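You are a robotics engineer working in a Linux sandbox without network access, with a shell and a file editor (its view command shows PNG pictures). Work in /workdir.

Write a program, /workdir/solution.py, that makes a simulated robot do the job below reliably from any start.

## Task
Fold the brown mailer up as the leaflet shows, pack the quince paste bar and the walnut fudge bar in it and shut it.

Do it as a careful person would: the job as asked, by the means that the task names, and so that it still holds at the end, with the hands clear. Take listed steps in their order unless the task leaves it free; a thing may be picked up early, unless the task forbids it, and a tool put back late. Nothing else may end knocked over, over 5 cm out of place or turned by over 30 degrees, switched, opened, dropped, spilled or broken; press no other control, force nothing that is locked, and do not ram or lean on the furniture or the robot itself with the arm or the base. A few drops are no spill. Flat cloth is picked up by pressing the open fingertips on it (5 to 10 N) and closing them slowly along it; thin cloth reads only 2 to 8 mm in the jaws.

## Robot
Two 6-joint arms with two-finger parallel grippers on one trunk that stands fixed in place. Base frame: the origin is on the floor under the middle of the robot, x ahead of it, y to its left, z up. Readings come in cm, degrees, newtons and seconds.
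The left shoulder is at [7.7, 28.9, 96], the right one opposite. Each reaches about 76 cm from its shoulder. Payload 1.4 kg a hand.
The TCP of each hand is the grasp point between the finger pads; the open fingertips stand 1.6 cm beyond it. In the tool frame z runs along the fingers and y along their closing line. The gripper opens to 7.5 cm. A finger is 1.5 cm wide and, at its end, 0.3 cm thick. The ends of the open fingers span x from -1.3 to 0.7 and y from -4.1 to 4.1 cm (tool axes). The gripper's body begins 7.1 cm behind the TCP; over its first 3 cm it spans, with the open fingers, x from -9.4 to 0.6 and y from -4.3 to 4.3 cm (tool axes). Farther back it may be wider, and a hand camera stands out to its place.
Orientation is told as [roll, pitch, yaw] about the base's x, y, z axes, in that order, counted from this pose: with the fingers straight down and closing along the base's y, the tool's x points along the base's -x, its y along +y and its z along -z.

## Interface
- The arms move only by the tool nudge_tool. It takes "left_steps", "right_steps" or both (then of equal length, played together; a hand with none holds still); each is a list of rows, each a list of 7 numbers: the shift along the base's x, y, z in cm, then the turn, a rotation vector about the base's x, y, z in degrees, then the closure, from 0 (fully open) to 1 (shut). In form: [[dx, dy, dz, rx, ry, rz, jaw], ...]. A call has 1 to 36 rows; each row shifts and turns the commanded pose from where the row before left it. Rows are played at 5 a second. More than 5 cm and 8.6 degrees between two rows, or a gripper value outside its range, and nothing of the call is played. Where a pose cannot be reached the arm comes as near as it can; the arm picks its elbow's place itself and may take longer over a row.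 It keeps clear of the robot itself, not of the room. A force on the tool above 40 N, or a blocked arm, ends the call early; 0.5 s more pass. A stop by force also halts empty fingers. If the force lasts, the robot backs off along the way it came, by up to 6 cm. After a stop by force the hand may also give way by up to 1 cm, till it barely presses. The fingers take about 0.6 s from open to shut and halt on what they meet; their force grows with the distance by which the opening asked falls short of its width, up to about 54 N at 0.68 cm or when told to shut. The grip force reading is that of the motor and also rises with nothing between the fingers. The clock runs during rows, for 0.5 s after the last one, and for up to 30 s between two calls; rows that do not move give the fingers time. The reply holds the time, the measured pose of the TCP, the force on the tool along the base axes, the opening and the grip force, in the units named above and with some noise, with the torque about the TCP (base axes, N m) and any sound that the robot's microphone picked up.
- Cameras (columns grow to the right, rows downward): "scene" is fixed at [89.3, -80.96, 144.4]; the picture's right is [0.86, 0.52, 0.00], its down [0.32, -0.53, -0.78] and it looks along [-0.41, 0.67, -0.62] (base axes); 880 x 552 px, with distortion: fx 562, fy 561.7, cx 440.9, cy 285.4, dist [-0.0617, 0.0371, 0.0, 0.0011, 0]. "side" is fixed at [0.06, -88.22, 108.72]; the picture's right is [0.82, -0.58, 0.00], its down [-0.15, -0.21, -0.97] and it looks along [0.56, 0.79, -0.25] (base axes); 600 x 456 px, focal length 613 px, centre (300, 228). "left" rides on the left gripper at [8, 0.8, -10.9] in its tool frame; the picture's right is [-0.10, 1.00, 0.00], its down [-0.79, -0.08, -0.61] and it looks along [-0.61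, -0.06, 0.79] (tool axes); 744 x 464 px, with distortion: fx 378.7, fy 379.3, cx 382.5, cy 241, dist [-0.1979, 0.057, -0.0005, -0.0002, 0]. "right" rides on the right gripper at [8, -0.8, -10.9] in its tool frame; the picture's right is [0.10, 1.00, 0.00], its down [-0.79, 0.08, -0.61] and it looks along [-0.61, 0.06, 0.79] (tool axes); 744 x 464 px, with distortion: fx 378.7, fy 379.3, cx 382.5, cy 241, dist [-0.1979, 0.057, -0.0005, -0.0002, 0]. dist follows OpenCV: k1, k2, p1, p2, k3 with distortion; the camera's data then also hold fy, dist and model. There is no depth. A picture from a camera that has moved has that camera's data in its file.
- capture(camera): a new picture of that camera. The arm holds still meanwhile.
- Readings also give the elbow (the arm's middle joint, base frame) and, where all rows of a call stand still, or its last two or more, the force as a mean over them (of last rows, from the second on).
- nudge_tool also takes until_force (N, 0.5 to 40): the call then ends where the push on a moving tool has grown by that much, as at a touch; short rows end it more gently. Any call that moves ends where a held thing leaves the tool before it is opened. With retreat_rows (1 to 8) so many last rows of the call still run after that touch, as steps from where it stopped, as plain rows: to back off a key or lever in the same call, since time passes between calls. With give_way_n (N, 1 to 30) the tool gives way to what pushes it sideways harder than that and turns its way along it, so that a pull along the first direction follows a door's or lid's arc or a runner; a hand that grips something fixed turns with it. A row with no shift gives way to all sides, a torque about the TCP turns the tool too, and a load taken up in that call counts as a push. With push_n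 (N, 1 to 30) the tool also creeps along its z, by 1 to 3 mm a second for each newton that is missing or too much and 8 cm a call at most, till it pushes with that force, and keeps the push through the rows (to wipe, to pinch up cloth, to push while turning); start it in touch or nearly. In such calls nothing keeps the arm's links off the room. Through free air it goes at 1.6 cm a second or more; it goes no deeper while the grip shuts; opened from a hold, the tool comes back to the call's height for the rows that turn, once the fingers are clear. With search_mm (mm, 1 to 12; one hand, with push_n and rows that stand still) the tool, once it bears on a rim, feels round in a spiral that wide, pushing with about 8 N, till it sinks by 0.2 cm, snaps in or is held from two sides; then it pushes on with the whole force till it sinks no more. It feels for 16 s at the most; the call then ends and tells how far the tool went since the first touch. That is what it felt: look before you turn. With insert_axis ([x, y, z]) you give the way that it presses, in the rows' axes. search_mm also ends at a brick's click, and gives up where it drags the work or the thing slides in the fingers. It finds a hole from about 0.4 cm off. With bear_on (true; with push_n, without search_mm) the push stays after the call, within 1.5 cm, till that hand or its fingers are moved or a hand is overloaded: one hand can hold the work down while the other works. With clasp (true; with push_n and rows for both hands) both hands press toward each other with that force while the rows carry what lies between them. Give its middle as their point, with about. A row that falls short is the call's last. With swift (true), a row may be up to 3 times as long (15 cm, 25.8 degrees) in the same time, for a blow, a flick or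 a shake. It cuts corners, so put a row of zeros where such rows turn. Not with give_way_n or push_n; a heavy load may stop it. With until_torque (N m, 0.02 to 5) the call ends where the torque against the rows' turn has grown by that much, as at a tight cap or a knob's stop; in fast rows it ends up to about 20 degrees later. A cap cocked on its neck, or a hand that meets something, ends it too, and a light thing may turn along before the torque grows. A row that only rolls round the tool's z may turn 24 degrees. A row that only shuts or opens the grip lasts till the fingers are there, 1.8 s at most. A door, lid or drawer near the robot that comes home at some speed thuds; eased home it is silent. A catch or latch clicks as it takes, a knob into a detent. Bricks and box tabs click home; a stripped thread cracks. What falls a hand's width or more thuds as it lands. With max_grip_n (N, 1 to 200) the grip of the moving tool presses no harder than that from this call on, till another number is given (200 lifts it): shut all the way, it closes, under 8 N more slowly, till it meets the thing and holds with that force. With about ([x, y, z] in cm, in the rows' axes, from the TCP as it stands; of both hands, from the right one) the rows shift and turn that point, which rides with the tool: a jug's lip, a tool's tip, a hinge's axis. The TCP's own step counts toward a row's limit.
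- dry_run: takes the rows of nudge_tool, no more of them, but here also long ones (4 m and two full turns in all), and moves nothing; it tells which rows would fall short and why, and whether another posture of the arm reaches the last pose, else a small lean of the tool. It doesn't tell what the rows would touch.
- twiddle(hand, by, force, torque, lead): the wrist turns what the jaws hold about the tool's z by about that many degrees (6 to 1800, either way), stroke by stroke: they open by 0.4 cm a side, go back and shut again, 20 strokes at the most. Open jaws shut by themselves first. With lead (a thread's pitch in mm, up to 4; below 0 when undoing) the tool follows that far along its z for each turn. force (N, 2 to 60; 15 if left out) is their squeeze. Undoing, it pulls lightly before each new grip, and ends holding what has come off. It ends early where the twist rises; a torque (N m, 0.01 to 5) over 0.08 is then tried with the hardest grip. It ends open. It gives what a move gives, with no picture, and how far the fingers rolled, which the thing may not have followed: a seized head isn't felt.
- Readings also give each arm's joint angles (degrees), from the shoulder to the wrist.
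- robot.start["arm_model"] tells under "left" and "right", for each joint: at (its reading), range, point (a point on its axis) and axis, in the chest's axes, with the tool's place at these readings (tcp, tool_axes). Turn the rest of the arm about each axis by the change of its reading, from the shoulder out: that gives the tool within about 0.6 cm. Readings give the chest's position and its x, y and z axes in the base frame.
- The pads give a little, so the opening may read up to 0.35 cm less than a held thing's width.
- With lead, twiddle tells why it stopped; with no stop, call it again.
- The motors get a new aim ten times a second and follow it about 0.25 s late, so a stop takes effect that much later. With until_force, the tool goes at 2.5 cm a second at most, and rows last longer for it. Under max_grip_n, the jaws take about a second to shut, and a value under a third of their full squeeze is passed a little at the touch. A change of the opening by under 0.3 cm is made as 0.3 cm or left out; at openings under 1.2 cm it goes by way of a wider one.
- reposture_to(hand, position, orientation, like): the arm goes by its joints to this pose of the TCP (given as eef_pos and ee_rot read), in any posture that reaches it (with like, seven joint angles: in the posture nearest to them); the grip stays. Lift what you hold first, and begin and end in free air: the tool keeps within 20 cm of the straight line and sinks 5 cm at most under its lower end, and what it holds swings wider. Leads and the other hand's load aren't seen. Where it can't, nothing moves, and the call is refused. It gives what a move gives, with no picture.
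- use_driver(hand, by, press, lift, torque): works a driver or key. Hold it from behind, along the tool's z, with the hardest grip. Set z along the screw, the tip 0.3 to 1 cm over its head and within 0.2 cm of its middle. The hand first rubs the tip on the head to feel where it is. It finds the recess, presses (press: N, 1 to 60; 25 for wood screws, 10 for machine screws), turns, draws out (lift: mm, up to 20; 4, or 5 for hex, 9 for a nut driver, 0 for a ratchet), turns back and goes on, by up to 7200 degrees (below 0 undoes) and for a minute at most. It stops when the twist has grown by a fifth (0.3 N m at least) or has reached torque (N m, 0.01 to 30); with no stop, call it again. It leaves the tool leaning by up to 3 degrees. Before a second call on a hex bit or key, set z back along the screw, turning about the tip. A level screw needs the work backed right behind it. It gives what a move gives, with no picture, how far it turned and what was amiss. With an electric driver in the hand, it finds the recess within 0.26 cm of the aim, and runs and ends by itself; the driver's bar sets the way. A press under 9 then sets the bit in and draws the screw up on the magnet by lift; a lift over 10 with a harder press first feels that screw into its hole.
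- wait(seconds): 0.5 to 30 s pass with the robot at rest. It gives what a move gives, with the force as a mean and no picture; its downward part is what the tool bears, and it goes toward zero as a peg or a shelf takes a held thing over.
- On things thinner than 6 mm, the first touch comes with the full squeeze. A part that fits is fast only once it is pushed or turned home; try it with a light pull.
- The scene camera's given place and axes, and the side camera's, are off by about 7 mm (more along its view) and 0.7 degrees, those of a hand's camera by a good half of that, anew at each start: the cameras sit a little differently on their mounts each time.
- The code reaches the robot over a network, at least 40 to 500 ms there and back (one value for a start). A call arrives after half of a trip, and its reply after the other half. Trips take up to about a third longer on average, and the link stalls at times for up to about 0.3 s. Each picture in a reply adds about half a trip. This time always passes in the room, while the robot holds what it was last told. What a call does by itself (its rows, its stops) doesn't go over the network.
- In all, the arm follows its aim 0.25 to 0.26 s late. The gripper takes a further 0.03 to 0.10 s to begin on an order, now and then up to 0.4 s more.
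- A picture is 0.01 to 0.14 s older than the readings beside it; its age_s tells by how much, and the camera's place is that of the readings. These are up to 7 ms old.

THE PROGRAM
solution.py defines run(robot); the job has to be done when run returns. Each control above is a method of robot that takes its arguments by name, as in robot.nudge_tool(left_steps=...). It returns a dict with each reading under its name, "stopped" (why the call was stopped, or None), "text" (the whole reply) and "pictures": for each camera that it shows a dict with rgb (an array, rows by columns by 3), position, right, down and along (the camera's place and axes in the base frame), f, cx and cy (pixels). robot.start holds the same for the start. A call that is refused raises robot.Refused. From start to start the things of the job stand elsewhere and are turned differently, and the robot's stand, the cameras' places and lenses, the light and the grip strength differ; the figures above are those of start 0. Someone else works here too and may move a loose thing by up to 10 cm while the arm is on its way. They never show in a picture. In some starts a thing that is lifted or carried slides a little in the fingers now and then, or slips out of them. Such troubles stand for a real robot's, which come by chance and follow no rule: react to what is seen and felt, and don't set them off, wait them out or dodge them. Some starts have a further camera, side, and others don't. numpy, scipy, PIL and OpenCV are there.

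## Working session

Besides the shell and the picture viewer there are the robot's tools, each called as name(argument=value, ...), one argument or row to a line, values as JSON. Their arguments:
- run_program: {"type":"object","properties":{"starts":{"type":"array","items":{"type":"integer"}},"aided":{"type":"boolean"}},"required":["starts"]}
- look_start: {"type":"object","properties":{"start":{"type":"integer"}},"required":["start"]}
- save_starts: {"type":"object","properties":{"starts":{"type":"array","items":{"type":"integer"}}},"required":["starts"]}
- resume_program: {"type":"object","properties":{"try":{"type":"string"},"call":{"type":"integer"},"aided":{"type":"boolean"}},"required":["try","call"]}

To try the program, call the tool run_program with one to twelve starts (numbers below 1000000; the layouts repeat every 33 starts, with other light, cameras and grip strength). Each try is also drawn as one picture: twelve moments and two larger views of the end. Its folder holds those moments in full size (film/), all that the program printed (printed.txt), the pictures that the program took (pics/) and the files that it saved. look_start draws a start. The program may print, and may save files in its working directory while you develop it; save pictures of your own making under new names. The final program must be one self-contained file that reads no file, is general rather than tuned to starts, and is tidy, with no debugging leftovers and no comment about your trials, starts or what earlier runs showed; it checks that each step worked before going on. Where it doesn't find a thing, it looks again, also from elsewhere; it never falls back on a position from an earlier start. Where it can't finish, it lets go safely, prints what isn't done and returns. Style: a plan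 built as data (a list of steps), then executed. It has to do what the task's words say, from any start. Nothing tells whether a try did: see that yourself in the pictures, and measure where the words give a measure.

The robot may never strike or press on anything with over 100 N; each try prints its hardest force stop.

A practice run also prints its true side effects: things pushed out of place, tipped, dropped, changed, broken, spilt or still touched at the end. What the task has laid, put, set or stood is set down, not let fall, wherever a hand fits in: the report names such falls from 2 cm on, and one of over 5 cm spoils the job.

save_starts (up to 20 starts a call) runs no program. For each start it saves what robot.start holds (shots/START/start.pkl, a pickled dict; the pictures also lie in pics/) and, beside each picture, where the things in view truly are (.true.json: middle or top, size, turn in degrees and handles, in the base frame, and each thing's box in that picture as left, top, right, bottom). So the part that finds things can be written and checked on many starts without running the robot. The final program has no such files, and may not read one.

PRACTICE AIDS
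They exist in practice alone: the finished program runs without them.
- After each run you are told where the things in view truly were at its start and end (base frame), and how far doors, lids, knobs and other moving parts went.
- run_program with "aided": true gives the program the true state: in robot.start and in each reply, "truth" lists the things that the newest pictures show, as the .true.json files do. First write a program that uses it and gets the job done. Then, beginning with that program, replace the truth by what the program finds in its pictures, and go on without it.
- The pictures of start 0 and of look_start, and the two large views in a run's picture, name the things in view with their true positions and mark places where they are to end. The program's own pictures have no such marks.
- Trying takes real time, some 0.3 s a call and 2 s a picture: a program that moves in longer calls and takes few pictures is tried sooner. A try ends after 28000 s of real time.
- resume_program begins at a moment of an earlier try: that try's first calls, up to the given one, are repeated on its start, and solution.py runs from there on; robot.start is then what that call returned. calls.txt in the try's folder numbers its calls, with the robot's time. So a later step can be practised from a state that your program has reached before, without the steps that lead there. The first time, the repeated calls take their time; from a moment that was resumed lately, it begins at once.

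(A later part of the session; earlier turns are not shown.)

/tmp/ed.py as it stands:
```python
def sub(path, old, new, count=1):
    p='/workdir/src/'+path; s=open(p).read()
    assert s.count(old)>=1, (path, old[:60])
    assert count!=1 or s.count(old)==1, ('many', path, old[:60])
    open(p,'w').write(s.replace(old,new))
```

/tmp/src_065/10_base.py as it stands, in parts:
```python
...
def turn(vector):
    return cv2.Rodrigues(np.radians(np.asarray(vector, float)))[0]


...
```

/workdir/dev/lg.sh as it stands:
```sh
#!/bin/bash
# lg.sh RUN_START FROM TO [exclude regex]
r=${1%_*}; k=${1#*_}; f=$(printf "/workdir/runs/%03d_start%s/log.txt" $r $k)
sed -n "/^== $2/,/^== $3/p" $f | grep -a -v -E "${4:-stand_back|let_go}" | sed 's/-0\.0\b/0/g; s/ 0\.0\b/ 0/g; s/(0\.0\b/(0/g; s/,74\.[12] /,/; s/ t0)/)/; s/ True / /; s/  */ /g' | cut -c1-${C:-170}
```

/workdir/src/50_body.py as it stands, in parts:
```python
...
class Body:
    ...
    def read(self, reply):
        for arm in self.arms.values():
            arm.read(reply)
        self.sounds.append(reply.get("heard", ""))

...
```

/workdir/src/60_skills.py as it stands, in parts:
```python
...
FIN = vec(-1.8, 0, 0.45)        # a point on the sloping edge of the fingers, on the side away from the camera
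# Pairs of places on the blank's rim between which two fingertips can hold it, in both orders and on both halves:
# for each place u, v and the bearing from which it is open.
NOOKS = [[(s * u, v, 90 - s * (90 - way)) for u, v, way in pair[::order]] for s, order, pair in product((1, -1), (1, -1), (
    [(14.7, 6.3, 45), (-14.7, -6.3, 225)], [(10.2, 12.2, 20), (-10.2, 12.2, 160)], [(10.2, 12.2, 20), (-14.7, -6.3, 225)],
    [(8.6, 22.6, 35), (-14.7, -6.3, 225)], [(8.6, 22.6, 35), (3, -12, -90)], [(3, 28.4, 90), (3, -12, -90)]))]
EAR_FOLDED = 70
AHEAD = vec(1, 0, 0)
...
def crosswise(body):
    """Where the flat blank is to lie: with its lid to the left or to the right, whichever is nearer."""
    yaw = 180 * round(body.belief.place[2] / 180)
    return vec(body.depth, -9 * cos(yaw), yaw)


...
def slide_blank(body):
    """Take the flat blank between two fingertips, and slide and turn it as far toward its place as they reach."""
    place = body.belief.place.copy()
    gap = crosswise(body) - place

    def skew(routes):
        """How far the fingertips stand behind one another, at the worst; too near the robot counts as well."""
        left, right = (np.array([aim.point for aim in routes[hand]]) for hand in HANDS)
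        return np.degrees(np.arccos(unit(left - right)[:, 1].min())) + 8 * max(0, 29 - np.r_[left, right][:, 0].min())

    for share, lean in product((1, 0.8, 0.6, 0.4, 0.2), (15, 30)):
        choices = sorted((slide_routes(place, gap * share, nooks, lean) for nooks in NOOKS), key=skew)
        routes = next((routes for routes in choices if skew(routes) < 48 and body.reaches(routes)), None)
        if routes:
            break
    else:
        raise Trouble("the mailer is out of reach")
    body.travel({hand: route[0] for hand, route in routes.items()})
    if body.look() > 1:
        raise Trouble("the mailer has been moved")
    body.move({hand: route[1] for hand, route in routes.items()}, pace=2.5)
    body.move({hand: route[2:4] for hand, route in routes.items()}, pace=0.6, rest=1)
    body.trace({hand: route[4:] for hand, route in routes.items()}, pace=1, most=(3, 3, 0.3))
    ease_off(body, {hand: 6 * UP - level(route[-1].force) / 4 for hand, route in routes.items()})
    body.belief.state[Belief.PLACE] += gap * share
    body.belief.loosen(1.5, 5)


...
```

```bash
cd /workdir; cat src/65_bars.py src/70_lid.py src/80_plan.py; cat dev/h.py
```

```text
# ---------------------------------------------------------------- handling the bars

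BAR_GRIP = 5
TABLE_GRID = np.moveaxis(np.mgrid[18:76:0.2, -66:60:0.2, TABLE:TABLE + 1][..., 0], 0, -1)
WORK_WIDTH = 37         # the folding needs the table clear this far to either side


@dataclass(frozen=True)
class Bar:
    """A kind of bar: its wrapper's colour, its size, and the height at which it is to lie in the box."""
    name: str
    colour: str
    size: tuple
    shelf: float

    def sightings(self, picture):
        """The patches of its colour that have its size: for each how poor the view is, and the place (x, y, yaw)."""
        plane = TABLE_GRID + UP * 0.62 * self.size[2]
        coloured = sample(picture.likeness(self.colour), picture.project(plane)) > 0.5
        count, patches = cv2.connectedComponents(cv2.dilate(coloured.astype(np.uint8), np.ones((13, 13), np.uint8)))
        for patch in range(1, count):
            points = plane[coloured & (patches == patch)]
            middle, sides, yaw = cv2.minAreaRect(points[:, :2].astype(np.float32))
            yaw += 90 * (sides[1] > sides[0])
            sight = turn(-UP * yaw) @ (picture.place[:3, 3] - (*middle, points[0, 2]))
            expected = self.size[:2] + self.size[2] * abs(sight[:2] / sight[2])
            whole = len(points) > 350 and points[:, 0].min() > plane[0, 0, 0]
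            if whole and (abs(np.sort(sides)[::-1] - expected) < (1.8, 1.2)).all():
                place = vec(*middle, yaw)
                cut = sample(picture.hidden, picture.project(self.rim(place) + points[0] * UP), 1).any()
                yield np.linalg.norm(sight) + 100 * cut, place

    def find(self, pictures):
        """Its place on the table as the best view shows it, or None."""
        found = [sighting for picture in pictures for sighting in self.sightings(picture)]
        return min(found, key=lambda sighting: sighting[0])[1] if found else None

    def lies_in(self, picture, box):
        """Whether a picture shows both its ends on its shelf in the box, and other colours beside it."""
        ends, beside = (block(along, across, [1]) * self.size + self.shelf * UP for along, across in (
            ((-0.45, -0.39, 0.39, 0.45), (-0.3, 0, 0.3)), (np.linspace(-0.4, 0.4, 5), (-0.75, 0.75))))
        views = [(picture, picture.likeness(self.colour), ends, beside)]
        return search(views, box, (2.5, 2.5, 30), (0.5, 0.5, 6), 1)[1] > 0.65

    def rim(self, place):
        corners = block(np.linspace(-0.5, 0.5, 7), (-0.5, 0.5), [0]) * self.size
        return carry(pose(level(place), turn(UP * place)), corners)


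QUINCE = Bar("quince paste bar", "red", (13.0, 4.6, 1.9), BOARD)
FUDGE = Bar("walnut fudge bar", "yellow", (12.5, 4.4, 1.7), BOARD + QUINCE.size[2])


def find_bar(body, bar):
    """Look for a bar on the table in the last pictures, and then from other places."""
    body.bars[bar] = bar.find(body.pictures)
    for y, side in ((36, 170), (20, 150), (46, 185)):
        if body.bars[bar] is None:
            body.travel({hand: viewpoint(vec(50, -s * y, TABLE), bearing(-s * side), 44, 50) for hand, s in SIDE.items()},
                        rest=1)
            pictures = [body.picture(camera) for camera in ("scene",) + HANDS]
            body.bars[bar] = bar.find(pictures)
    if body.bars[bar] is None:
        raise Trouble(f"the {bar.name} is not to be seen")
    return body.bars[bar]


def bar_grips(body, hand, place, leans):
    """The ways to hold a bar across its middle that a hand reaches; the tool leans toward one end of it."""
    middle, end = vec(*place[:2], TABLE + 0.55), bearing(place[2])
    end = end * np.sign(end @ homeward(body, hand, middle))
    grips = [Aim(middle, leaning(lean, side * end, side * end), 0) for lean in leans for side in (1, -1)]
    return [grip for grip in grips if body.reaches({hand: [over_bar(grip), grip]}, margin=5)]


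def over_bar(grip):
    """The aim from which the hand's camera sees the whole of a bar that it is about to take."""
    return grip.moved(9 * UP + 2 * grip.axes[:, 0] - 12 * level(grip.axes[:, 2]))


def rake(body, hand, place):
    """Hook both fingertips behind a bar that lies out of reach and draw it nearer."""
    middle = vec(*place[:2], TABLE + 0.6)
    home, across = homeward(body, hand, middle), bearing(place[2] + 90)
    way = unit(home + 0.5 * across * np.sign(across @ home))
    beyond = -(4.2 + 6 * abs(bearing(place[2]) @ way)) * way
    hook = Aim(middle, leaning(48, way, way), 0.3)
    body.travel({hand: hook.moved(7 * UP + 4 * way)})
    body.move({hand: [hook.moved(beyond + 3 * UP), hook.moved(beyond)]}, pace=1.5)
    body.move({hand: hook.moved(9 * way, 1.5 * way)}, pace=1)
    ease_off(body, {hand: 7 * UP - 2 * way})


def apart(first, second):
    """How far two places of a bar are from each other, its turn included."""
    return np.linalg.norm([*(first - second)[:2], wrap(2 * (first - second)[2]) / 20])


def take_bar(body, bar, leans):
    """Go to a bar, looking twice more on the way, grip it lightly and lift it just off the table. Gives the hand."""
    place = find_bar(body, bar)
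    hand = hand_toward(place)
    if not bar_grips(body, hand, place, leans):
        rake(body, hand, place)
        raise Trouble(f"the {bar.name} had to be drawn nearer first")
    for _ in range(4):
        grips = bar_grips(body, hand, place, leans)
        if not grips:
            break
        body.travel({hand: over_bar(grips[0])}, rest=1)
        aimed, place = place, bar.find([body.picture(hand)])
        if place is None:
            break
        if apart(place, aimed) < 2.5:
            tool = turn(UP * wrap(2 * (place - aimed)[2]) / 2) @ grips[0].axes
            grip = Aim(vec(*place[:2], grips[0].point[2]), tool, 0)
            body.move({hand: grip.moved(3.5 * UP)}, rest=1)
            last = bar.find([body.picture(hand)])
            if last is not None and apart(last, place) < 1.2:
                body.move({hand: grip}, pace=1.2)
                body.move({hand: replace(grip, jaw=1)}, rest=9, max_grip_n=BAR_GRIP)
                body.move({hand: replace(grip.moved(1.6 * UP), jaw=1)}, pace=1)
                body.bars[bar] = None
                still_held(body, hand, bar)
                return hand
    raise Trouble(f"the {bar.name} has been moved")


def still_held(body, hand, bar):
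    if abs(body.arms[hand].opening - bar.size[1]) > 0.6:
        raise Trouble(f"the {bar.name} is not in the jaws")


def set_bar_down(body, hand, bar, aim):
    """Lower a held bar till it rests, open the jaws a little and draw them out."""
    still_held(body, hand, bar)
    body.move({hand: [aim.moved(1.3 * UP), aim.moved(-0.2 * UP)]}, pace=1.2, rest=1)
    free = replace(aim, jaw=1 - (bar.size[1] + 0.9) / FULL_OPENING)
    body.move({hand: free}, rest=3)
    body.move({hand: [free.moved(2.5 * UP), free.moved(9 * UP)]}, pace=1.5)


def room_around(body, bar, place):
    """How far a bar at this place lies from the blank's way to where it is folded, and from the room for folding."""
    rim = bar.rim(place)
    card = np.vstack([panel.rim[::3] for panel in PANELS.values()])
    swept = np.vstack([carry(pose(level(there), turn(UP * there)), card)
                       for there in np.linspace(body.belief.place, crosswise(body), 9)])
    return min(np.linalg.norm(rim[:, None] - swept, axis=2).min() - 1, abs(rim[:, 1]).min() - WORK_WIDTH)


def out_of_the_way(body, bar):
    place = body.bars.get(bar)
    return place is not None and room_around(body, bar, place) > -0.5 and bar_grips(body, hand_toward(place), place, [20])


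def clear_bar(body, bar):
    """Put a bar aside where it is clear of the folding, unless it lies so already."""
    find_bar(body, bar)
    if out_of_the_way(body, bar):
        return
    hand = take_bar(body, bar, (20, 30, 5, -10))
    held = body.arms[hand].aim
    spots = [vec(x, -SIDE[hand] * y, 0) for y in (42, 45, 48) for x in (43, 47)]
    spot = max(spots, key=lambda place: min(room_around(body, bar, place), 2))
    end = unit(level(held.axes[:, 0]))
    aside = Aim(vec(*spot[:2], TABLE + 0.55), turn(UP * wrap(180 - np.degrees(np.arctan2(end[1], end[0])))) @ held.axes, 1)
    body.travel({hand: aside.moved(1.3 * UP)}, pace=2)
    set_bar_down(body, hand, bar, aside)
    body.bars[bar] = spot


def seen_in_box(body, bar, hand):
    """Look down into the box for a bar."""
    body.travel({hand: viewpoint(body.at(0, -3, 2), body.way(SIDE[hand] * 0.95, -0.3, 0), 28, 62)}, rest=1)
    if bar.lies_in(body.picture(hand), body.belief.place):
        body.done.add(bar)
    return bar in body.done


def pack_bar(body, bar):
    """Lay a bar lengthwise in the middle of the box, on whatever lies there already."""
    if body.bars[bar] is None:
        if seen_in_box(body, bar, "left"):
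            return
        stand_back(body)
    hand = take_bar(body, bar, [20])

    def holding(u, v, z):
        out = body.way(SIDE[hand], 0, 0)
        return Aim(body.at(SIDE[hand] * u, v, z), turn(body.way(11, 0, 0)) @ leaning(20, out, out), 1)

    body.travel({hand: holding(22, -3, 2.5), OTHER[hand]: watching(body, OTHER[hand], *VIEWS[0])}, pace=2)
    body.look(OTHER[hand])
    still_held(body, hand, bar)
    body.move({hand: [holding(20, -1.5, 8.5), holding(0, -1.5, 8.5)]}, pace=2)
    still_held(body, hand, bar)
    body.move({hand: holding(0, -0.6, 6)}, pace=1)
    set_bar_down(body, hand, bar, holding(0, -0.2, bar.shelf + 0.55))
    body.move({hand: body.arms[hand].aim.moved(body.way(SIDE[hand] * 3, -2, 4))})
    seen_in_box(body, bar, hand)


# ---------------------------------------------------------------- shutting the lid

def slanting(out, up, lean):
    """A tool that lies in a panel's plane and leans outward from `up`, its camera on the outer side."""
    along, across = -sin(lean) * out - cos(lean) * up, cos(lean) * out - sin(lean) * up
    return np.stack([across, np.cross(along, across), along], 1)


def tuck_grip(body, hand, tuck, lid, press=0.0, jaw=1):
    """The aim at which a hand pinches the tuck flap and presses down through the lid, so that the box stays put."""
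    place = body.panel("tuck flap", {"tuck flap": max(tuck, 8 - lid), "lid": lid})
    tool = slanting(place[:3, 0] * SIDE[hand], place[:3, 1], 38)
    return Aim(carry(place, spot("tuck flap", 1.6, 0)), tool, jaw, -press * UP)


def pinch_tuck(body, hand):
    angles = body.belief.angle("tuck flap"), body.belief.angle("lid")
    first = tuck_grip(body, hand, *angles, jaw=0.4)
    body.travel({hand: withdrawn(first, 6).moved(body.way(SIDE[hand] * 10, 0, 0))})
    body.move({hand: [withdrawn(first, 6), first]}, pace=1.5)
    body.move({hand: tuck_grip(body, hand, *angles)}, rest=4, max_grip_n=20)


def release_tuck(body, hand, tuck, lid):
    body.move({hand: [tuck_grip(body, hand, tuck, lid), tuck_grip(body, hand, tuck, lid, jaw=0.6)]}, pace=0.5, rest=2)
    clear = withdrawn(body.arms[hand].aim, 7)
    body.move({hand: [clear, clear.moved(body.way(SIDE[hand] * 16, 0, 0))]})
    body.belief.guess("tuck flap", tuck, 8)
    body.belief.guess("lid", lid, 8)


def fold_wing(body, hand):
    """Sweep a wing forward and squeeze it against the lid, so far that it springs back to square."""
    name, holder, place = f"{hand} wing", OTHER[hand], body.panel("lid", {"lid": 0})
    tool = slanting(place[:3, 0] * SIDE[hand], place[:3, 1], 60) @ turn(180 * UP)

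    def fork(now, share, opening=None):
        point, opening = vec(SIDE[hand] * 12.3, 18.4, -0.2), opening or 2.3 + 4.1 * sin(np.clip(now, -20, 90))
        push = pressing(body, name, {name: now, "lid": 0}, point, tool)
        return replace(push, jaw=1 - opening / FULL_OPENING, at=pad(tool, place[:3, 2], opening), force=push.force * share)

    pinch_tuck(body, holder)
    body.move({holder: tuck_grip(body, holder, 0, 0, 8)}, pace=0.5)
    start = min(body.belief.angle(name) - 25, 60)
    first = fork(start, 0)
    body.travel({hand: withdrawn(first, 6)})
    body.move({hand: first})
    sweep = [fork(now, 0.6) for now in np.linspace(start + 35, 128, 6)]
    body.trace({hand: sweep + [fork(138, 0.5, 3.8), fork(150, 0.3, 2.3)]}, rest=1)
    body.wait(5)
    body.move({hand: [fork(130, 0.2, 4.5), fork(100, 0), fork(70, 0)]}, pace=0.8)
    body.move({hand: body.arms[hand].aim.moved(body.way(SIDE[hand] * 12, 0, 3))})
    release_tuck(body, holder, 0, 0)
    body.belief.guess(name, 90, 8)


def crease_tuck(body, hand="right"):
    """Bend the tuck flap forward past square."""
    pinch_tuck(body, hand)
    steps = np.linspace((body.belief.angle("tuck flap"), -3), (95, -15), 8)
    body.move({hand: [tuck_grip(body, hand, *step, 7) for step in steps]}, pace=0.5)
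    body.wait(2.5)
    body.move({hand: tuck_grip(body, hand, 75, -8, 4)}, pace=0.5)
    release_tuck(body, hand, 52, 0)


def crease_lid(body, hand="right"):
    """Take the lid forward by its tuck flap, till its wings are in the box."""
    pinch_tuck(body, hand)
    body.trace({hand: [tuck_grip(body, hand, *step, 3) for step in ((48, 12), (45, 22), (42, 29), (38, 35))]}, rest=2)
    body.wait(3)
    body.move({hand: tuck_grip(body, hand, 43, 26)}, pace=0.5)
    release_tuck(body, hand, 48, 16)


def back_box(body, hand):
    """Set a finger against the middle of the back wall, nudging the box a little to be sure of the touch."""
    out, back = body.way(SIDE[hand], 0, 0), body.way(0, 1, 0)
    tool = turn(UP * 11 * SIDE[hand]) @ turn(body.way(-8, 0, 0)) @ leaning(45, out, -out)
    touch = Aim(body.at(-SIDE[hand] * 1.5, 6.3, 4.6), tool, 1)
    body.travel({hand: touch.moved(14 * out + 2.5 * back + 5 * UP)})
    body.move({hand: [touch.moved(2 * out + 2.5 * back + 3 * UP), touch.moved(2 * back)]})
    body.move({hand: touch}, pace=0.4, rest=2)


def tuck_in(body, hand="right", opening=3.7):
    """With one finger on the tuck flap and one on the lid, steer the flap inside the front wall and shut the lid."""
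    back_box(body, OTHER[hand])
    body.look(shift=1, yaw=4)
    out, backer = body.way(SIDE[hand], 0, 0), body.arms[OTHER[hand]]
    backing = replace(backer.aim, point=backer.tip())

    def tool_for(lid):
        return turn(body.way(max(lid - 34, 12), 0, 0)) @ leaning(18, out, out)

    def fork(now, lid):
        push = pressing(body, "tuck flap", {"tuck flap": now, "lid": lid}, spot("tuck flap", 3.3, 0, 0.35), tool_for(lid))
        return replace(push, jaw=1 - opening / FULL_OPENING, at=pad(push.axes, body.way(0, -1, 0), opening),
                       force=push.force * np.interp(now, (55, 105), (0, 1)))

    def cap(lid, push, opening=6.5):
        place, tool = body.panel("lid", {"lid": lid}), tool_for(min(lid, 70))
        return Aim(carry(place, spot("lid", 8.2, 0, 0.35)), tool, 1 - opening / FULL_OPENING, push * place[:3, 2],
                   pad(tool, UP, opening))

    first = fork(body.belief.angle("tuck flap") - 15, body.belief.angle("lid"))
    body.travel({hand: withdrawn(first, 4)})
    body.move({hand: first}, pace=1.5)
    path = [(54, 26), (59, 37), (67, 45), (80, 47), (95, 49), (107, 51), (112, 52), (112, 58), (111, 64), (109, 70), (109, 70)]
    forks = [fork(*step) for step in path]
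    body.trace({hand: forks, backer.name: [backing.moved(0, -0.7 * level(aim.force)) for aim in forks]}, rest=1)
    body.move({hand: [cap(71, 2, opening), cap(72, 2)], backer.name: [backing, backing.moved(body.way(0, 1, 0))]}, pace=0.5)
    body.move({hand: [cap(80, 3), cap(90, 4), cap(92, 10)]}, pace=0.5, rest=25)
    ease_off(body, {hand: 8 * UP, backer.name: -8 * backing.axes[:, 2]})
    body.belief.guess("lid", 88, 10)
    body.belief.guess("tuck flap", 88, 10)
    body.belief.loosen(1, 4)


# ---------------------------------------------------------------- the plan

def folded(least, *creases):
    return lambda body: min(map(body.belief.angle, creases)) >= least


def noted(what):
    return lambda body: what in body.done


def placed(goal, leeway):
    return lambda body: (abs(gap_to(body, goal(body))) < leeway).all()


@dataclass
class Step:
    goal: str
    action: Callable
    check: Callable
    tries: int = 3


PLAN = [
    Step("find the mailer", survey, noted("survey"), 2),
    *(Step(f"clear the {bar.name} out of the way", partial(clear_bar, bar=bar), partial(out_of_the_way, bar=bar), 5)
      for bar in (QUINCE, FUDGE)),
    Step("lay the blank crosswise", slide_blank, placed(crosswise, (1.8, 2.5, 7)), 10),
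    Step("raise the front wall", raise_front_wall, folded(50, "front wall"), 4),
    Step("raise the back wall", raise_back_wall, folded(52, "back wall"), 4),
    Step("stand both walls upright", squeeze_walls, folded(78, "front wall", "back wall")),
    Step("turn the mailer to face the robot", turn_by_front_wall, placed(lambda body: FACING, (1.5, 2.5, 5)), 5),
    *(Step(f"fold the {hand} ears in", partial(fold_ears, hand=hand),
           folded(EAR_FOLDED, f"{hand} front ear", f"{hand} back ear")) for hand in HANDS),
    *(Step(f"fold and lock the {hand} side wall", partial(fold_side, hand=hand), noted(f"{hand} lock"))
      for hand in reversed(HANDS)),
    *(Step(f"pack the {bar.name}", partial(pack_bar, bar=bar), noted(bar), 4) for bar in (QUINCE, FUDGE)),
    *(Step(f"fold the {hand} wing", partial(fold_wing, hand=hand), folded(82, f"{hand} wing")) for hand in HANDS),
    Step("fold the tuck flap", crease_tuck, folded(38, "tuck flap")),
    Step("tip the lid forward", crease_lid, folded(9, "lid")),
    Step("shut the lid", tuck_in, folded(85, "lid")),
]


def let_go(body):
    """Take the push off both hands, set down what they carry, open their jaws and draw them out."""
    for hand, arm in body.arms.items():
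        free = Aim(arm.tip(), arm.true_pose()[:3, :3], arm.jaw)
        with suppress(Trouble, body.robot.Refused):
            body.move({hand: free}, rest=2)
            if arm.jaw == 1 and arm.opening > 3:
                body.move({hand: free.moved((TABLE + 0.3 - free.point[2]) * UP)}, pace=0.5, until_force=6)
    for hand, arm in body.arms.items():
        free = Aim(arm.tip(), arm.true_pose()[:3, :3], 0.8 if arm.opening < 0.5 else 0)
        with suppress(Trouble, body.robot.Refused):
            body.move({hand: free}, rest=3)
            body.move({hand: withdrawn(free, 10)})


def carry_out(body, step):
    """Try a step, and stand back and look after each try, till its check holds."""
    for _ in range(step.tries):
        if step.check(body):
            break
        try:
            step.action(body)
        except (Trouble, body.robot.Refused) as trouble:
            print(f"{step.goal}: {trouble}")
            let_go(body)
        stand_back(body)
    return step.check(body)


def run(robot):
    body = Body(robot)
    for number, step in enumerate(PLAN):
        try:
            if carry_out(body, step):
                continue
        except (Trouble, robot.Refused) as trouble:
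            print(f"{step.goal}: {trouble}")
            let_go(body)
        print("Not done:", "; ".join(step.goal for step in PLAN[number:]))
        return
    print("The mailer is folded, packed and shut.")

import pickle, base64, zlib, time, traceback
np.set_printoptions(precision=1, suppress=True, linewidth=200)
SHORT={'brown mailer ':'','left ':'L','right ':'R','front ':'f','back ':'b','inner wall':'in','outer wall':'out','wall top':'top','lid wing':'wing','tuck flap':'tuck'}
def short(k):
    for a,b in SHORT.items(): k=k.replace(a,b)
    return k
BARS={b.name:b for b in (QUINCE,FUDGE)}
LOGF=open('log.txt','w')
def log(*a): print(*a,file=LOGF,flush=True)
_print=print
def print(*a,**k):
    _print(*a,**k)
    if 'file' not in k: _print(*a,file=LOGF,flush=True)
def arm_data(a): return {q:(dict(vars(w)) if q=='aim' else w) for q,w in vars(a).items()}
class Spy:
    """wraps the robot: keeps truth and call count; the program itself never sees the truth"""
    def __init__(s,robot):
        s.robot=robot; s.start=robot.start; s.Refused=robot.Refused; s.T={}; s.n=0; s.r=robot.start; s.take(robot.start)
        s.snaps={}; s.pics=[]; s.last={}; s.tag=''; s.npic=0; s.fits=[]
    def take(s,r):
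        s.seen=[]
        for t in r.get('truth') or []:
            o=s.T.get(t['name']); s.T[t['name']]=t; s.seen.append(t['name'])
            if o and t['name'] in BARS and np.linalg.norm(np.subtract(o['centre'],t['centre']))>.4: log('   ',t['name'],np.round(t['centre'],1),'y%.0f t%.0f'%(t['yaw'],t.get('tilt',0)))
        if 'time' in r and 'left_eef_pos' in r: s.r=r
    def __getattr__(s,name):
        def f(**kw):
            r=getattr(s.robot,name)(**kw); s.n+=1; s.take(r)
            extra={k:v for k,v in r.items() if not k.startswith(('left_','right_','chest','left joints','right joints')) and k not in('stopped','text','time','truth','pictures','stops so far','taken')}
            if extra or r.get('stopped'): log('  EXTRA',s.n,name,extra,r.get('stopped'))
            return r
        return f
    def angle(s,c): return s.T.get('brown mailer '+c.replace('wing','lid wing'),{'now':np.nan})['now']
    def place(s):
        m=s.T.get('brown mailer',{'centre':[0,0,0],'yaw':0}); return np.r_[m['centre'][:2],m['yaw']]
    def M(s):
        m=s.T.get('brown mailer')
        return 'M(%.1f,%.1f,%.1f y%.0f t%.0f)'%(*m['centre'],m['yaw'],m['tilt']) if m else ''
    def changed(s):
        o=[]
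        for c in CREASES:
            v=s.angle(c)
            if abs(v-s.last.get(c,0))>=1.5: o.append('%s=%.0f'%(short(c),v)); s.last[c]=v
        m=s.T.get('brown mailer')
        if m:
            p=np.r_[m['centre'],m['yaw']/5,m['tilt']/5]
            if abs(p-s.last.get('M',0)).max()>.25: o.append(s.M()); s.last['M']=p
        return ' '.join(o)
    def errors(s,B,lim=3):
        e=B.place-s.place(); e[2]=wrap(e[2])
        return 'err(%.1f %.1f %.1f) '%tuple(e)+' '.join('%s=%.0f/%.0f'%(short(c),B.angle(c),s.angle(c)) for c in CREASES if abs(B.angle(c)-s.angle(c))>lim)
    def mark(s,b,tag):
        d={k:v for k,v in vars(b).items() if k not in('robot','arms','belief','pictures','bars','done') and not callable(v)}
        d['arms']={h:arm_data(a) for h,a in b.arms.items()}
        d['belief']={k:v for k,v in vars(b.belief).items() if k!='arms'}
        d['bars']={k.name:v for k,v in b.bars.items()}; d['done']={getattr(k,'name',k) for k in b.done}
        s.tag=tag; s.snaps[tag]=(s.n,tag,pickle.dumps(d)); pickle.dump(s.snaps,open('snaps.pkl','wb'))
def restore(b,blob):
    d=pickle.loads(blob)
    for h,a in d.pop('arms').items():
        a['aim']=Aim(**a['aim']); vars(b.arms[h]).update(a)
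    bd=d.pop('belief'); vars(b.belief).update(bd)
    if 'loose' not in bd and b.belief.jitter>1: b.belief.loose=[c for c in CREASES if 'top' not in c]
    b.bars={BARS[k]:v for k,v in d.pop('bars').items()}; b.done={BARS.get(k,k) for k in d.pop('done')}; vars(b).update(d)
S=None
def wrapped(cls,name):
    def deco(f):
        old=getattr(cls,name); setattr(cls,name,lambda *a,**k:f(old,*a,**k))
    return deco
WANT=[]
@wrapped(Body,'trace')
def _(old,b,routes,*a,**k):
    WANT[:]=[dict(zip(routes,x)) for x in zip(*routes.values())]
    try: return old(b,routes,*a,**k)
    finally: WANT.clear()
@wrapped(Body,'move')
def _(old,b,routes,*a,**k):
    try: return old(b,routes,*a,**k)
    finally:
        o=[]; W=WANT.pop(0) if WANT else None
        for h in routes:
            A=b.arms[h]; p=b.local(A.tip(A.aim.at)); e=p-b.local((W[h] if W else A.aim).point); F=turn(-UP*b.belief.place[2])@A.force
            o.append('%s(%.1f %.1f %.1f)'%(h[0],*p)+('e(%.1f %.1f %.1f)'%tuple(e) if np.linalg.norm(e)>.5 else '')+('F(%.0f %.0f %.0f)'%tuple(F) if np.linalg.norm(F)>5 else '')+('w%.2f g%.0f'%(A.opening,S.r[h+'_grasp_force']) if A.jaw>.85 and A.opening>.15 and S.r[h+'_grasp_force']>2 else ''))
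        who=[f.name for f in traceback.extract_stack() if f.name not in('_','<lambda>','move','trace','travel','against_holder')][-1]
        log(' ',S.n,who,' '.join(o),S.changed())
@wrapped(Body,'picture')
def _(old,b,camera):
    reply=b.robot.capture(camera=camera); shot=reply['pictures'][camera]; b.sounds.append(reply.get('heard',''))
    P=Picture(camera,shot,b.belief); P.number=len(S.pics)
    S.pics.append(dict(call=S.n,tag=S.tag,camera=camera,shot={k:v for k,v in shot.items() if k!='rgb'},arms={h:arm_data(a) for h,a in b.arms.items()},
                       state=b.belief.state.copy(),truth=dict(S.T),seen=list(S.seen)))
    return P
TALLY=[0,0]
@wrapped(Belief,'fit')
def _(old,B,pictures):
    r=old(B,pictures); TALLY[:]=r[2:]; return r
@wrapped(Belief,'learn')
def _(old,B,pictures,*a,**k):
    rec=dict(tag=S.tag,pics=[p.number for p in pictures],belief={k:(v.copy() if hasattr(v,'copy') else v) for k,v in vars(B).items() if k!='arms'},a=a,k=k)
    ok=old(B,pictures,*a,**k); rec['after']=B.state.copy(); S.fits.append(rec)
    seen,met=TALLY
    log(' look#%d'%(len(S.fits)-1),S.n,''.join(p.camera[0] for p in pictures),ok,'%d/%d'%(met,seen),S.errors(B),'|',S.changed())
    return ok
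@wrapped(Bar,'find')
def _(old,bar,pictures,*a,**k):
    place=old(bar,pictures,*a,**k); t=S.T.get(bar.name)
    e=None if place is None or not t else np.r_[place[:2]-t['centre'][:2],wrap(2*(place[2]-t['yaw']))/2]
    log(' bar',bar.name[:6],[p.number for p in pictures],place,'err',e)
    return place
def dump(): pickle.dump((S.pics,S.fits),open('looks.pkl','wb'))
def shadow(number,step):
    count=[0]
    def action(b):
        count[0]+=1; S.mark(b,'%d.%d'%(number,count[0])); dump()
        log('== %s %s call %d t%.0f'%(S.tag,step.goal,S.n,S.r['time']),S.M(),S.errors(b.belief))
        if STOP and number>=STOP[0]: raise KeyboardInterrupt
        return step.action(b)
    return replace(step,action=action)
STOP=[]
real_run=run
def boot(robot):
    global S
    S=Spy(robot); b=Body(S); first=0
    if 'SNAP' in globals():
        S.n,tag,blob=pickle.loads(zlib.decompress(base64.b64decode(SNAP))); restore(b,blob); first=int(tag.split('.')[0])
        b.pictures=[b.picture(c) for c in ('scene',)+HANDS]
    return b,first
def run(robot):
    global Body
    b,first=boot(robot); PLAN[:]=[shadow(i,st) for i,st in enumerate(PLAN)][first:]
    kind=Body; Body=lambda r:b; t0=time.process_time()
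    try: EXP(b) if 'EXP' in globals() else real_run(S)
    except KeyboardInterrupt: pass
    except Exception: print(traceback.format_exc()[-900:])
    finally: Body=kind; dump()
    print('END',S.tag,'call',S.n,'t%.0f'%S.r['time'],'cpu%.0f'%(time.process_time()-t0),'pics',len(S.pics),S.M(),S.errors(b.belief))
    print('tries',' '.join(k for k in S.snaps if not k.endswith('.1')))
def side_state(b,hand,t=''):
    o,tp,i=(S.angle(f'{hand} {n}') for n in ('outer wall','wall top','inner wall')); A=b.arms[hand]
    u=9.32+6.1*cos(o)+.68*cos(o+tp)+6.17*cos(o+tp+i); z=.15+6.1*sin(o)+.68*sin(o+tp)+6.17*sin(o+tp+i)
    print(t,'w%.2f g%.1f'%(A.opening,S.r[hand+'_grasp_force']),b.local(A.tip()),'Fz%.0f'%A.force[2],'%.1f %.1f %.1f tab %.2f %.2f'%(o,tp,i,u,z),
          'walls %.1f %.1f ears %.1f %.1f'%tuple(S.angle(n) for n in ('front wall','back wall',hand+' front ear',hand+' back ear')),S.M()[-14:],''.join(b.sounds))
```

```bash
cd /workdir; cat dev/sl.py; cat dev/pre.py | head -40; C=170 dev/lg.sh 75_10 3.1 4.1 2>/dev/null | cut -c1-170 | head -120
```

```text
#!/usr/bin/env python3
"""sl.py [starts]: number of slides on the kinematic fake"""
import sys,pickle,glob,json,os,io,contextlib,traceback
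exec(open('/workdir/dev/pre.py').read())
exec(open('/workdir/dev/fake.py').read())
for k in (sys.argv[1:] or range(33)):
    F=Fake(int(k)); b=Body(F); m=F.T['brown mailer']; b.belief.reset(Belief.PLACE,[*m['centre'][:2],m['yaw']],1); b.depth=np.clip(b.belief.place[0]-3,38,43)
    for a in b.arms.values(): a.flaws=np.random.RandomState(int(k)).randn(len(a.flaws))*FLAW_SPREAD*.7*float(os.environ.get('F',0))
    st=PLAN[3]; o=[]
    for n in range(10):
        if st.check(b): break
        try: st.action(b)
        except Trouble as e: o.append(str(e)); break
        o.append('(%.0f,%.0f,%.0f)'%tuple(b.belief.place))
    print(k,'(%.0f,%.0f,%.0f)'%(*m['centre'][:2],m['yaw']),len(o),' '.join(o) if len(o)>1 else '')
import pickle,glob
exec(''.join(open(f).read() for f in sorted(glob.glob('/workdir/src/*.py'))))
np.set_printoptions(precision=1,suppress=True,linewidth=200)
def fake(k=22):
    class F: start=pickle.load(open(f'/workdir/shots/{k}/start.pkl','rb'))
    return Body(F)
def boxed(b,x=41,y=0,yaw=-90,**kw):
    b.belief.state[Belief.PLACE]=(x,y,yaw)
    for c in CREASES:
        b.belief.guess(c,{'lid':0,'tuck flap':0,'left wing':0,'right wing':0}.get(c,90),1)
    for k,v in kw.items(): b.belief.guess(k.replace('_',' '),v,1)
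import json
def truth(k):
    T={}
    for f in glob.glob(f'/workdir/shots/{k}/pics/*.true.json'):
        d=json.load(open(f))
        for t in (d if isinstance(d,list) else d.get('things',d)): T[t['name']]=t
    return T
== 3.1 lay the blank crosswise call 69 t104 M(40.3,0.2,y-75) err(0.2 0.4 0.4) 
 70 slide_blank l(-10.1 23.8 7.5) r(16.0 -7.5 6.9) M(40.3,0.2,y-75)
 look#0 73 slr 532/539 err(0.2 0.3 0.4) | 
 74 slide_blank l(-10.2 23.7 1.3) r(16.0 -7.5 0.7) 
 75 slide_blank l(-9.4 22.7 0.5)e(-0.9 0.3 0.1)F(-3 3 5) r(15.5 -7.6 0.2)e(1.0 -1.4 0.1)F(4 -4 6) 
 76 slide_blank l(-9.4 22.8 0.5)e(-0.8 0.3 0.1)F(-1 6 6) r(15.5 -7.6 0.2)e(1.0 -1.5 0.1)F(2 -5 7) 
 77 slide_blank l(-11.9 20.1 0.5)e(-0.1 0.8 0.2)F(-3 7 3) r(17.5 -3.3 0.2)e(0.6 0.3 0.1)F(5 -7 5) M(40.6,-1.0,y-64)
 78 slide_blank l(-14.8 15.5 0.4)e(-0.4 0.4 0.1)F(-5 6 4) r(19.1 -0.4 0.3)e(0.5 0.7 0.1)F(5 -7 6) M(39.9,-2.6,y-51)
 79 slide_blank l(-16.2 10.5 0.4)F(-7 5 5) r(19.6 2.5 0.6)e(0 0.9 0.3)F(6 -3 4) M(39.8,-4.6,y-38)
 80 slide_blank l(-14.5 4.6 0.3)e(2.4 -0.2 0.1) r(15.7 5.0 0.8)e(-4.1 1.1 0.5) M(39.2,-8.6,y-26)
lay the blank crosswise: the right hand has strayed from its way
 look#1 90 slr False 38/830 err(1.3 10.0 -48.6) | 
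 look#2 90 slr 726/834 err(0.3 0.5 -0.1) | 
== 3.2 lay the blank crosswise call 90 t136 M(39.2,-9.5,y-26) err(0.3 0.5 -0.1) 
 91 slide_blank l(-9.8 23.6 7.2) r(-3.0 -13.9 6.8) 
 look#3 94 slr 471/493 err(0.2 0.4 -0.1) | 
 95 slide_blank l(-10.1 23.6 0.8) r(-3.0 -13.8 0.6) 
 96 slide_blank l(-8.2 22.2 0.1)F(-5 3 2) r(-3.0 -12.2 0.1)F(-3 -6 3) M(39.6,-9.7,y-27)
 97 slide_blank l(-8.2 22.0 0.1)e(0.3 -0.5 0)F(1 3 4) r(-2.8 -12.0 0.1)F(-1 -4 6) M(40.4,-10.0,y-30)
 98 slide_blank l(-9.4 21.7 0.2)e(1.0 0 0.1)F(3 4 3) r(-2.6 -11.9 0.1)F(-2 -5 4) M(41.1,-10.3,y-33)
 99 slide_blank l(-11.4 19.7 0.2)e(0.8 -1.0 0.1)F(4 2 3) r(-2.3 -11.8 0.1)e(-0.7 0.4 0)F(-4 -4 4) 
 100 slide_blank l(-13.4 19.0 0.2)e(0.6 -0.7 0.1) r(-2.0 -11.7 0.1)e(-1.1 0.7 0)F(-4 -1 4) M(41.4,-10.0,y-33)
 101 slide_blank l(-15.1 18.4 0.2)e(0.6 -0.1 0.1) r(-0.7 -11.8 0.1)e(-0.6 0.7 0)F(-6 -2 4) 
 102 slide_blank l(-17.5 17.4 0.2) r(0.2 -12.0 0.1)e(-0.4 0.5 0)F(-4 -0 3) 
 103 slide_blank l(-18.2 16.3 0.2)e(0.5 0.4 0.1) r(0.7 -12.1 0.1)e(-0.6 0.3 0)F(-6 0 6) 
 104 ease_off l(-18.5 17.6 6.2) r(1.0 -12.9 6.1) 
 look#4 108 slr False 75/752 err(-3.4 0.9 32.1) | 
 look#5 108 slr 739/831 err(0.2 0.4 -0.1) | 
== 3.3 lay the blank crosswise call 108 t160 M(41.5,-10.0,y-32) err(0.2 0.4 -0.1) 
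 109 slide_blank l(-10.0 23.8 7.2) r(-3.1 -13.9 6.6) 
 look#6 112 slr 470/490 err(0.3 0.5 -0.1) | 
 113 slide_blank l(-10.1 23.6 0.9) r(-3.0 -13.9 0.5) 
 114 slide_blank l(-8.6 21.7 0.1)e(-0.1 -0.6 0)F(-4 1 3) r(-3.3 -13.8 0.1)e(-0.3 -1.9 0)F(0 -7 7) M(41.5,-10.5,y-33)
 115 slide_blank l(-8.6 21.4 0.2)e(0 -1.0 0)F(2 4 3) r(-3.3 -13.8 0.1)e(-0.3 -1.9 0)F(-1 -6 6) M(41.5,-10.8,y-32)
 116 slide_blank l(-10.0 20.6 0.2)e(1.2 -0.6 0.1)F(4 2 3) r(-3.2 -13.4 0.1)e(-0.7 -1.0 0)F(-1 -8 7) 
 117 slide_blank l(-12.6 19.7 0.2)e(1.1 -0.1 0.1) r(-1.5 -10.4 0.1)e(0.4 2.3 0) M(44.6,-9.6,y-34)
 118 slide_blank l(-15.7 18.1 0.2) r(-1.3 -10.4 0.2)e(0 2.6 0.1) 
 119 slide_blank l(-17.8 16.9 0.2)e(0.6 0.2 0.1)F(5 2 3) r(-0.2 -11.3 0.2)e(0.5 1.8 0.1) 
 120 slide_blank l(-20.2 15.1 0.2) r(0.3 -12.2 0.2)e(0.5 1.0 0.1) 
 121 slide_blank l(-22.2 13.1 0.2) r(0.5 -12.9 0.2) 
 122 ease_off l(-22.6 14.3 6.2) r(0.9 -13.7 6.1) 
 look#7 126 slr False 75/793 err(-6.6 0.6 34.0) | 
 look#8 126 slr 821/859 err(0.2 0.4 0.5) | 
== 3.4 lay the blank crosswise call 126 t185 M(44.7,-9.5,y-34) err(0.2 0.4 0.5) 
 127 slide_blank l(-10.1 23.7 7.3) r(-3.0 -13.9 6.8) 
 look#9 130 slr 516/512 err(0.2 0.5 0.5) | 
 131 slide_blank l(-10.2 23.7 1.1) r(-3.0 -13.9 0.6) 
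 132 slide_blank l(-7.6 21.8 0.3)e(1.0 -0.5 0.2) r(-3.4 -12.7 0.1)e(-0.3 -0.8 0)F(-1 -6 5) M(44.7,-10.1,y-34)
 133 slide_blank l(-8.4 21.6 0.2)e(0.1 -0.8 0)F(3 5 4) r(-3.3 -12.7 0.1)e(-0.3 -0.8 0)F(-0 -4 6) 
 134 slide_blank l(-10.4 20.8 0.2)e(1.2 0 0.1)F(3 5 2) r(-3.2 -12.7 0.1)F(-2 -4 5) M(45.2,-10.5,y-37)
 135 slide_blank l(-13.7 18.0 0.2)e(0.9 -1.0 0.1)F(4 3 2) r(-3.0 -12.7 0.1)e(-0.4 0.8 0) 
 136 slide_blank l(-17.0 16.7 0.2)e(0.5 -0.4 0.1)F(4 2 2) r(-2.7 -12.7 0.1)e(-0.3 1.3 0) 
 137 slide_blank l(-19.8 15.3 0.2)e(0.5 0.3 0.1) r(-2.1 -13.3 0.1)e(0 1.3 0) 
 138 slide_blank l(-22.4 13.1 0.2)e(0.3 0.4 0.1) r(-1.5 -14.4 0.2)e(0.4 0.6 0.1) 
 139 slide_blank l(-25.9 9.9 0.1)e(-0.7 -0.4 0.1) r(-1.4 -14.9 0.2)F(-0 5 2) 
 140 ease_off l(-26.3 11.1 6.1) r(-0.9 -15.4 6.1) 
 look#10 144 slr False 86/791 err(-7.3 1.5 37.0) | 
 look#11 144 slr 856/879 err(0.2 0.4 0) | 
== 3.5 lay the blank crosswise call 144 t211 M(45.4,-10.4,y-37) err(0.2 0.4 0) 
 145 slide_blank l(-10.1 23.7 7.4) r(-3.0 -13.9 6.7) 
 look#12 148 slr 510/510 err(0.2 0.5 0) | 
 149 slide_blank l(-10.1 23.7 1.0) r(-3.0 -13.9 0.7) 
 150 slide_blank l(-7.0 21.3 0.5)e(1.5 -1.1 0.4) r(-3.3 -13.3 0.1)e(-0.3 -1.4 0)F(-0 -6 6) M(45.2,-11.3,y-37)
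 151 slide_blank l(-7.4 20.9 0.5)e(1.1 -1.4 0.4)F(3 4 4) r(-3.3 -13.2 0.1)e(-0.3 -1.4 0)F(0 -5 6) 
 152 slide_blank l(-11.5 19.9 0.5)e(0.4 -0.8 0.3)F(4 2 4) r(-3.2 -12.7 0.1)F(-1 -4 4) M(44.6,-10.0,y-31)
 153 slide_blank l(-14.8 18.6 0.5)e(0.5 -0.1 0.3)F(4 2 3) r(-3.0 -12.5 0.1)e(-0.4 0.9 0)F(0 -0 5) M(44.0,-9.0,y-25)
 154 slide_blank l(-18.1 16.9 0.4)e(0.4 0.2 0.3) r(-2.8 -12.6 0.1)e(-0.4 1.5 0) M(43.2,-8.3,y-19)
 155 slide_blank l(-21.1 14.4 0.4)e(0.4 0.1 0.3) r(-2.3 -13.1 0.1)e(-0.1 1.4 0) M(42.2,-8.0,y-12)
 156 slide_blank l(-23.8 11.9 0.4)e(0.5 0.3 0.3) r(-1.6 -14.1 0.1)e(0.4 0.7 0.1)F(-0 4 3) M(41.3,-7.7,y-6)
 157 slide_blank l(-26.3 9.1 0.4)e(0.6 0.2 0.3)F(3 3 3) r(-1.5 -14.8 0.2)e(0.4 0.3 0.1) M(40.2,-7.5,y0)
 158 ease_off l(-26.8 10.2 6.3) r(-0.9 -15.1 6.1) 
 look#13 162 slr 668/774 err(0.2 0.3 0.2) | 
== 3.6 lay the blank crosswise call 162 t238 M(40.1,-7.4,y0) err(0.2 0.3 0.2) 
 163 slide_blank l(3.4 30.1 7.1) r(3.3 -13.8 7.2) 
 look#14 166 slr 335/384 err(0.3 0.5 0.2) | 
 167 slide_blank l(3.0 30.2 0.8) r(3.1 -13.8 0.8) 
 168 slide_blank l(2.5 28.7 0.1)e(-0.5 0.6 -0.1)F(-0 7 5) r(2.7 -11.6 0.2)F(-2 -4 4) M(40.1,-7.1,y0)
 169 slide_blank l(2.5 28.6 0.1)e(-0.4 0.6 0)F(2 8 3) r(2.8 -11.6 0.2)F(3 -3 4) 
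 170 slide_blank l(2.4 28.5 0)e(-0.2 0.7 -0.1)F(-0 8 5) r(2.7 -11.8 0.2)F(3 -0 4) 
 171 slide_blank l(1.8 27.8 0)e(-0.5 0.4 -0.1)F(0 8 2) r(2.5 -12.5 0.2) M(39.7,-8.0,y1)
 172 slide_blank l(1.6 27.5 0.1)F(-1 8 4) r(2.3 -12.8 0.2)e(0.5 0.1 0.1)F(3 -2 5) M(39.5,-8.3,y1)
 173 slide_blank l(1.2 26.9 0.1)F(-2 8 4) r(2.0 -13.4 0.2)e(0.5 -0.2 0.1)F(4 -3 4) M(39.2,-8.9,y1)
 174 slide_blank l(1.1 26.7 0)F(-2 9 4) r(1.7 -13.7 0.2)e(0.7 -0.1 0.1)F(5 -2 4) 
 175 slide_blank l(0.9 26.1 0.1)F(-1 8 2) r(1.0 -14.2 0.2)F(5 -4 4) M(38.4,-9.7,y0)
 176 ease_off l(1.3 27.6 5.9) r(1.3 -15.1 6.0) 
 look#15 180 slr 628/766 err(0.1 0.3 0.4) | 
== 4.1 raise the front wall call 180 t258 M(38.2,-9.7,y-1) err(0.1 0.3 0.4) 
```

```bash
cd /workdir; cat /tmp/ed.py; python3 - <<'E'
exec(open('/tmp/ed.py').read())
sub('60_skills','''# Pairs of places on the blank's rim between which two fingertips can hold it, in both orders and on both halves:
# for each place u, v and the bearing from which it is open.
NOOKS = [[(s * u, v, 90 - s * (90 - way)) for u, v, way in pair[::order]] for s, order, pair in product((1, -1), (1, -1), (
    [(14.7, 6.3, 45), (-14.7, -6.3, 225)], [(10.2, 12.2, 20), (-10.2, 12.2, 160)], [(10.2, 12.2, 20), (-14.7, -6.3, 225)],
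    [(8.6, 22.6, 35), (-14.7, -6.3, 225)], [(8.6, 22.6, 35), (3, -12, -90)], [(3, 28.4, 90), (3, -12, -90)]))]
''','''# Pairs of places on the blank's rim between which two fingertips can hold it: u, v and the bearing from which each
# is open. Its nooks hold it firmly; its straight ends do for a shift with little turn.
NOOKS = [[(14.7, 6.3, 45), (-14.7, -6.3, 225)], [(10.2, 12.2, 20), (-10.2, 12.2, 160)],
         [(10.2, 12.2, 20), (-14.7, -6.3, 225)], [(8.6, 22.6, 35), (-14.7, -6.3, 225)]]
ENDS = [[(3, 28.4, 90), (3, -12, -90)]]
''')
sub('60_skills','''    gap = crosswise(body) - place

''','''    gap = crosswise(body) - place
    pairs = [[(s * u, v, 90 - s * (90 - way)) for u, v, way in pair[::order]]
             for pair in NOOKS + ENDS * (abs(gap[2]) < 12) for s, order in product((1, -1), (1, -1))]

''')
sub('60_skills','for nooks in NOOKS), key=skew)','for nooks in pairs), key=skew)')
E
sed -i 's/NOOKS + ENDS \* (abs(gap\[2\]) < 12)/NOOKS + (ENDS if abs(gap[2]) < 12 else [])/' src/60_skills.py; grep -n "ENDS" src/*; time python3 dev/sl.py
```

```text
def sub(path, old, new, count=1):
    p='/workdir/src/'+path; s=open(p).read()
    assert s.count(old)>=1, (path, old[:60])
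    assert count!=1 or s.count(old)==1, ('many', path, old[:60])
    open(p,'w').write(s.replace(old,new))
0 (47,-1,-54) 1 
1 (39,-9,-118) 1 
2 (45,-0,-101) 2 (43,7,-164) (42,9,-180)
3 (42,-12,-119) 1 
4 (39,6,-145) 1 
5 (46,19,122) 1 
6 (46,-15,-125) 1 
7 (51,-7,133) 1 
8 (50,-20,150) 1 
9 (50,-11,-13) 1 
10 (41,0,-73) 1 
11 (44,3,-20) 1 
12 (37,-9,-91) 2 (38,5,-162) (38,9,-180)
13 (32,-10,-90) 2 (34,-9,-54) (38,-9,0)
14 (54,6,48) 1 
15 (36,-0,-100) 1 
16 (36,1,-87) 2 (38,-7,-17) (38,-9,0)
17 (40,-5,-78) 1 
18 (39,13,-140) 1 
19 (48,-9,-59) 1 
20 (44,-12,-80) 2 (42,-10,-16) (41,-9,0)
21 (44,-11,165) 1 
22 (42,-18,6) 1 
23 (45,-1,-159) 1 
24 (41,0,112) 2 (39,5,153) (38,9,180)
25 (32,4,-105) 1 
26 (37,-11,-50) 1 
27 (53,-11,51) 1 
28 (32,1,-91) 2 (35,4,-127) (38,9,-180)
29 (47,4,-55) 1 
30 (42,5,-96) 2 (39,8,-163) (38,9,-180)
31 (47,-17,15) 1 
32 (40,-8,-126) 1 Traceback (most recent call last):
  File "<stdin>", line 2, in <module>
  File "<string>", line 2, in sub
FileNotFoundError: [Errno 2] No such file or directory: '/workdir/src/60_skills'

real	0m8.886s
user	0m8.629s
sys	0m0.161s
```

```bash
cd /workdir; python3 - <<'E'
exec(open('/tmp/ed.py').read())
sub('60_skills.py','''# Pairs of places on the blank's rim between which two fingertips can hold it, in both orders and on both halves:
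# for each place u, v and the bearing from which it is open.
NOOKS = [[(s * u, v, 90 - s * (90 - way)) for u, v, way in pair[::order]] for s, order, pair in product((1, -1), (1, -1), (
    [(14.7, 6.3, 45), (-14.7, -6.3, 225)], [(10.2, 12.2, 20), (-10.2, 12.2, 160)], [(10.2, 12.2, 20), (-14.7, -6.3, 225)],
    [(8.6, 22.6, 35), (-14.7, -6.3, 225)], [(8.6, 22.6, 35), (3, -12, -90)], [(3, 28.4, 90), (3, -12, -90)]))]
''','''# Pairs of places on the blank's rim between which two fingertips can hold it: u, v and the bearing from which each
# is open. Its nooks hold it firmly; its straight ends do for a shift with little turn.
NOOKS = [[(14.7, 6.3, 45), (-14.7, -6.3, 225)], [(10.2, 12.2, 20), (-10.2, 12.2, 160)],
         [(10.2, 12.2, 20), (-14.7, -6.3, 225)], [(8.6, 22.6, 35), (-14.7, -6.3, 225)]]
ENDS = [[(3, 28.4, 90), (3, -12, -90)]]
''')
sub('60_skills.py','''    gap = crosswise(body) - place

''','''    gap = crosswise(body) - place
    pairs = [[(s * u, v, 90 - s * (90 - way)) for u, v, way in pair[::order]]
             for pair in NOOKS + (ENDS if abs(gap[2]) < 12 else []) for s, order in product((1, -1), (1, -1))]

''')
sub('60_skills.py','for nooks in NOOKS), key=skew)','for nooks in pairs), key=skew)')
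E
time python3 dev/sl.py
```

```text
0 (47,-1,-54) 1 
1 (39,-9,-118) 1 
2 (45,-0,-101) 2 (43,7,-164) (42,9,-180)
3 (42,-12,-119) 1 
4 (39,6,-145) 1 
5 (46,19,122) 1 
6 (46,-15,-125) 1 
7 (51,-7,133) 1 
8 (50,-20,150) 1 
9 (50,-11,-13) 1 
10 (41,0,-73) 1 
11 (44,3,-20) 1 
12 (37,-9,-91) 2 (38,5,-162) (38,9,-180)
13 (32,-10,-90) 2 (34,-9,-54) (38,-9,0)
14 (54,6,48) 1 
15 (36,-0,-100) 1 
16 (36,1,-87) 2 (38,-7,-17) (38,-9,0)
17 (40,-5,-78) 1 
18 (39,13,-140) 1 
19 (48,-9,-59) 1 
20 (44,-12,-80) 2 (42,-10,-16) (41,-9,0)
21 (44,-11,165) 2 (42,5,177) (41,9,180)
22 (42,-18,6) 1 
23 (45,-1,-159) 1 
24 (41,0,112) 3 (39,5,153) (39,6,158) the mailer is out of reach
25 (32,4,-105) 1 
26 (37,-11,-50) 1 
27 (53,-11,51) 1 
28 (32,1,-91) 2 (35,4,-127) (38,9,-180)
29 (47,4,-55) 1 
30 (42,5,-96) 2 (39,8,-163) (38,9,-180)
31 (47,-17,15) 1 
32 (40,-8,-126) 1 
real	0m8.027s
user	0m8.048s
sys	0m0.106s
```

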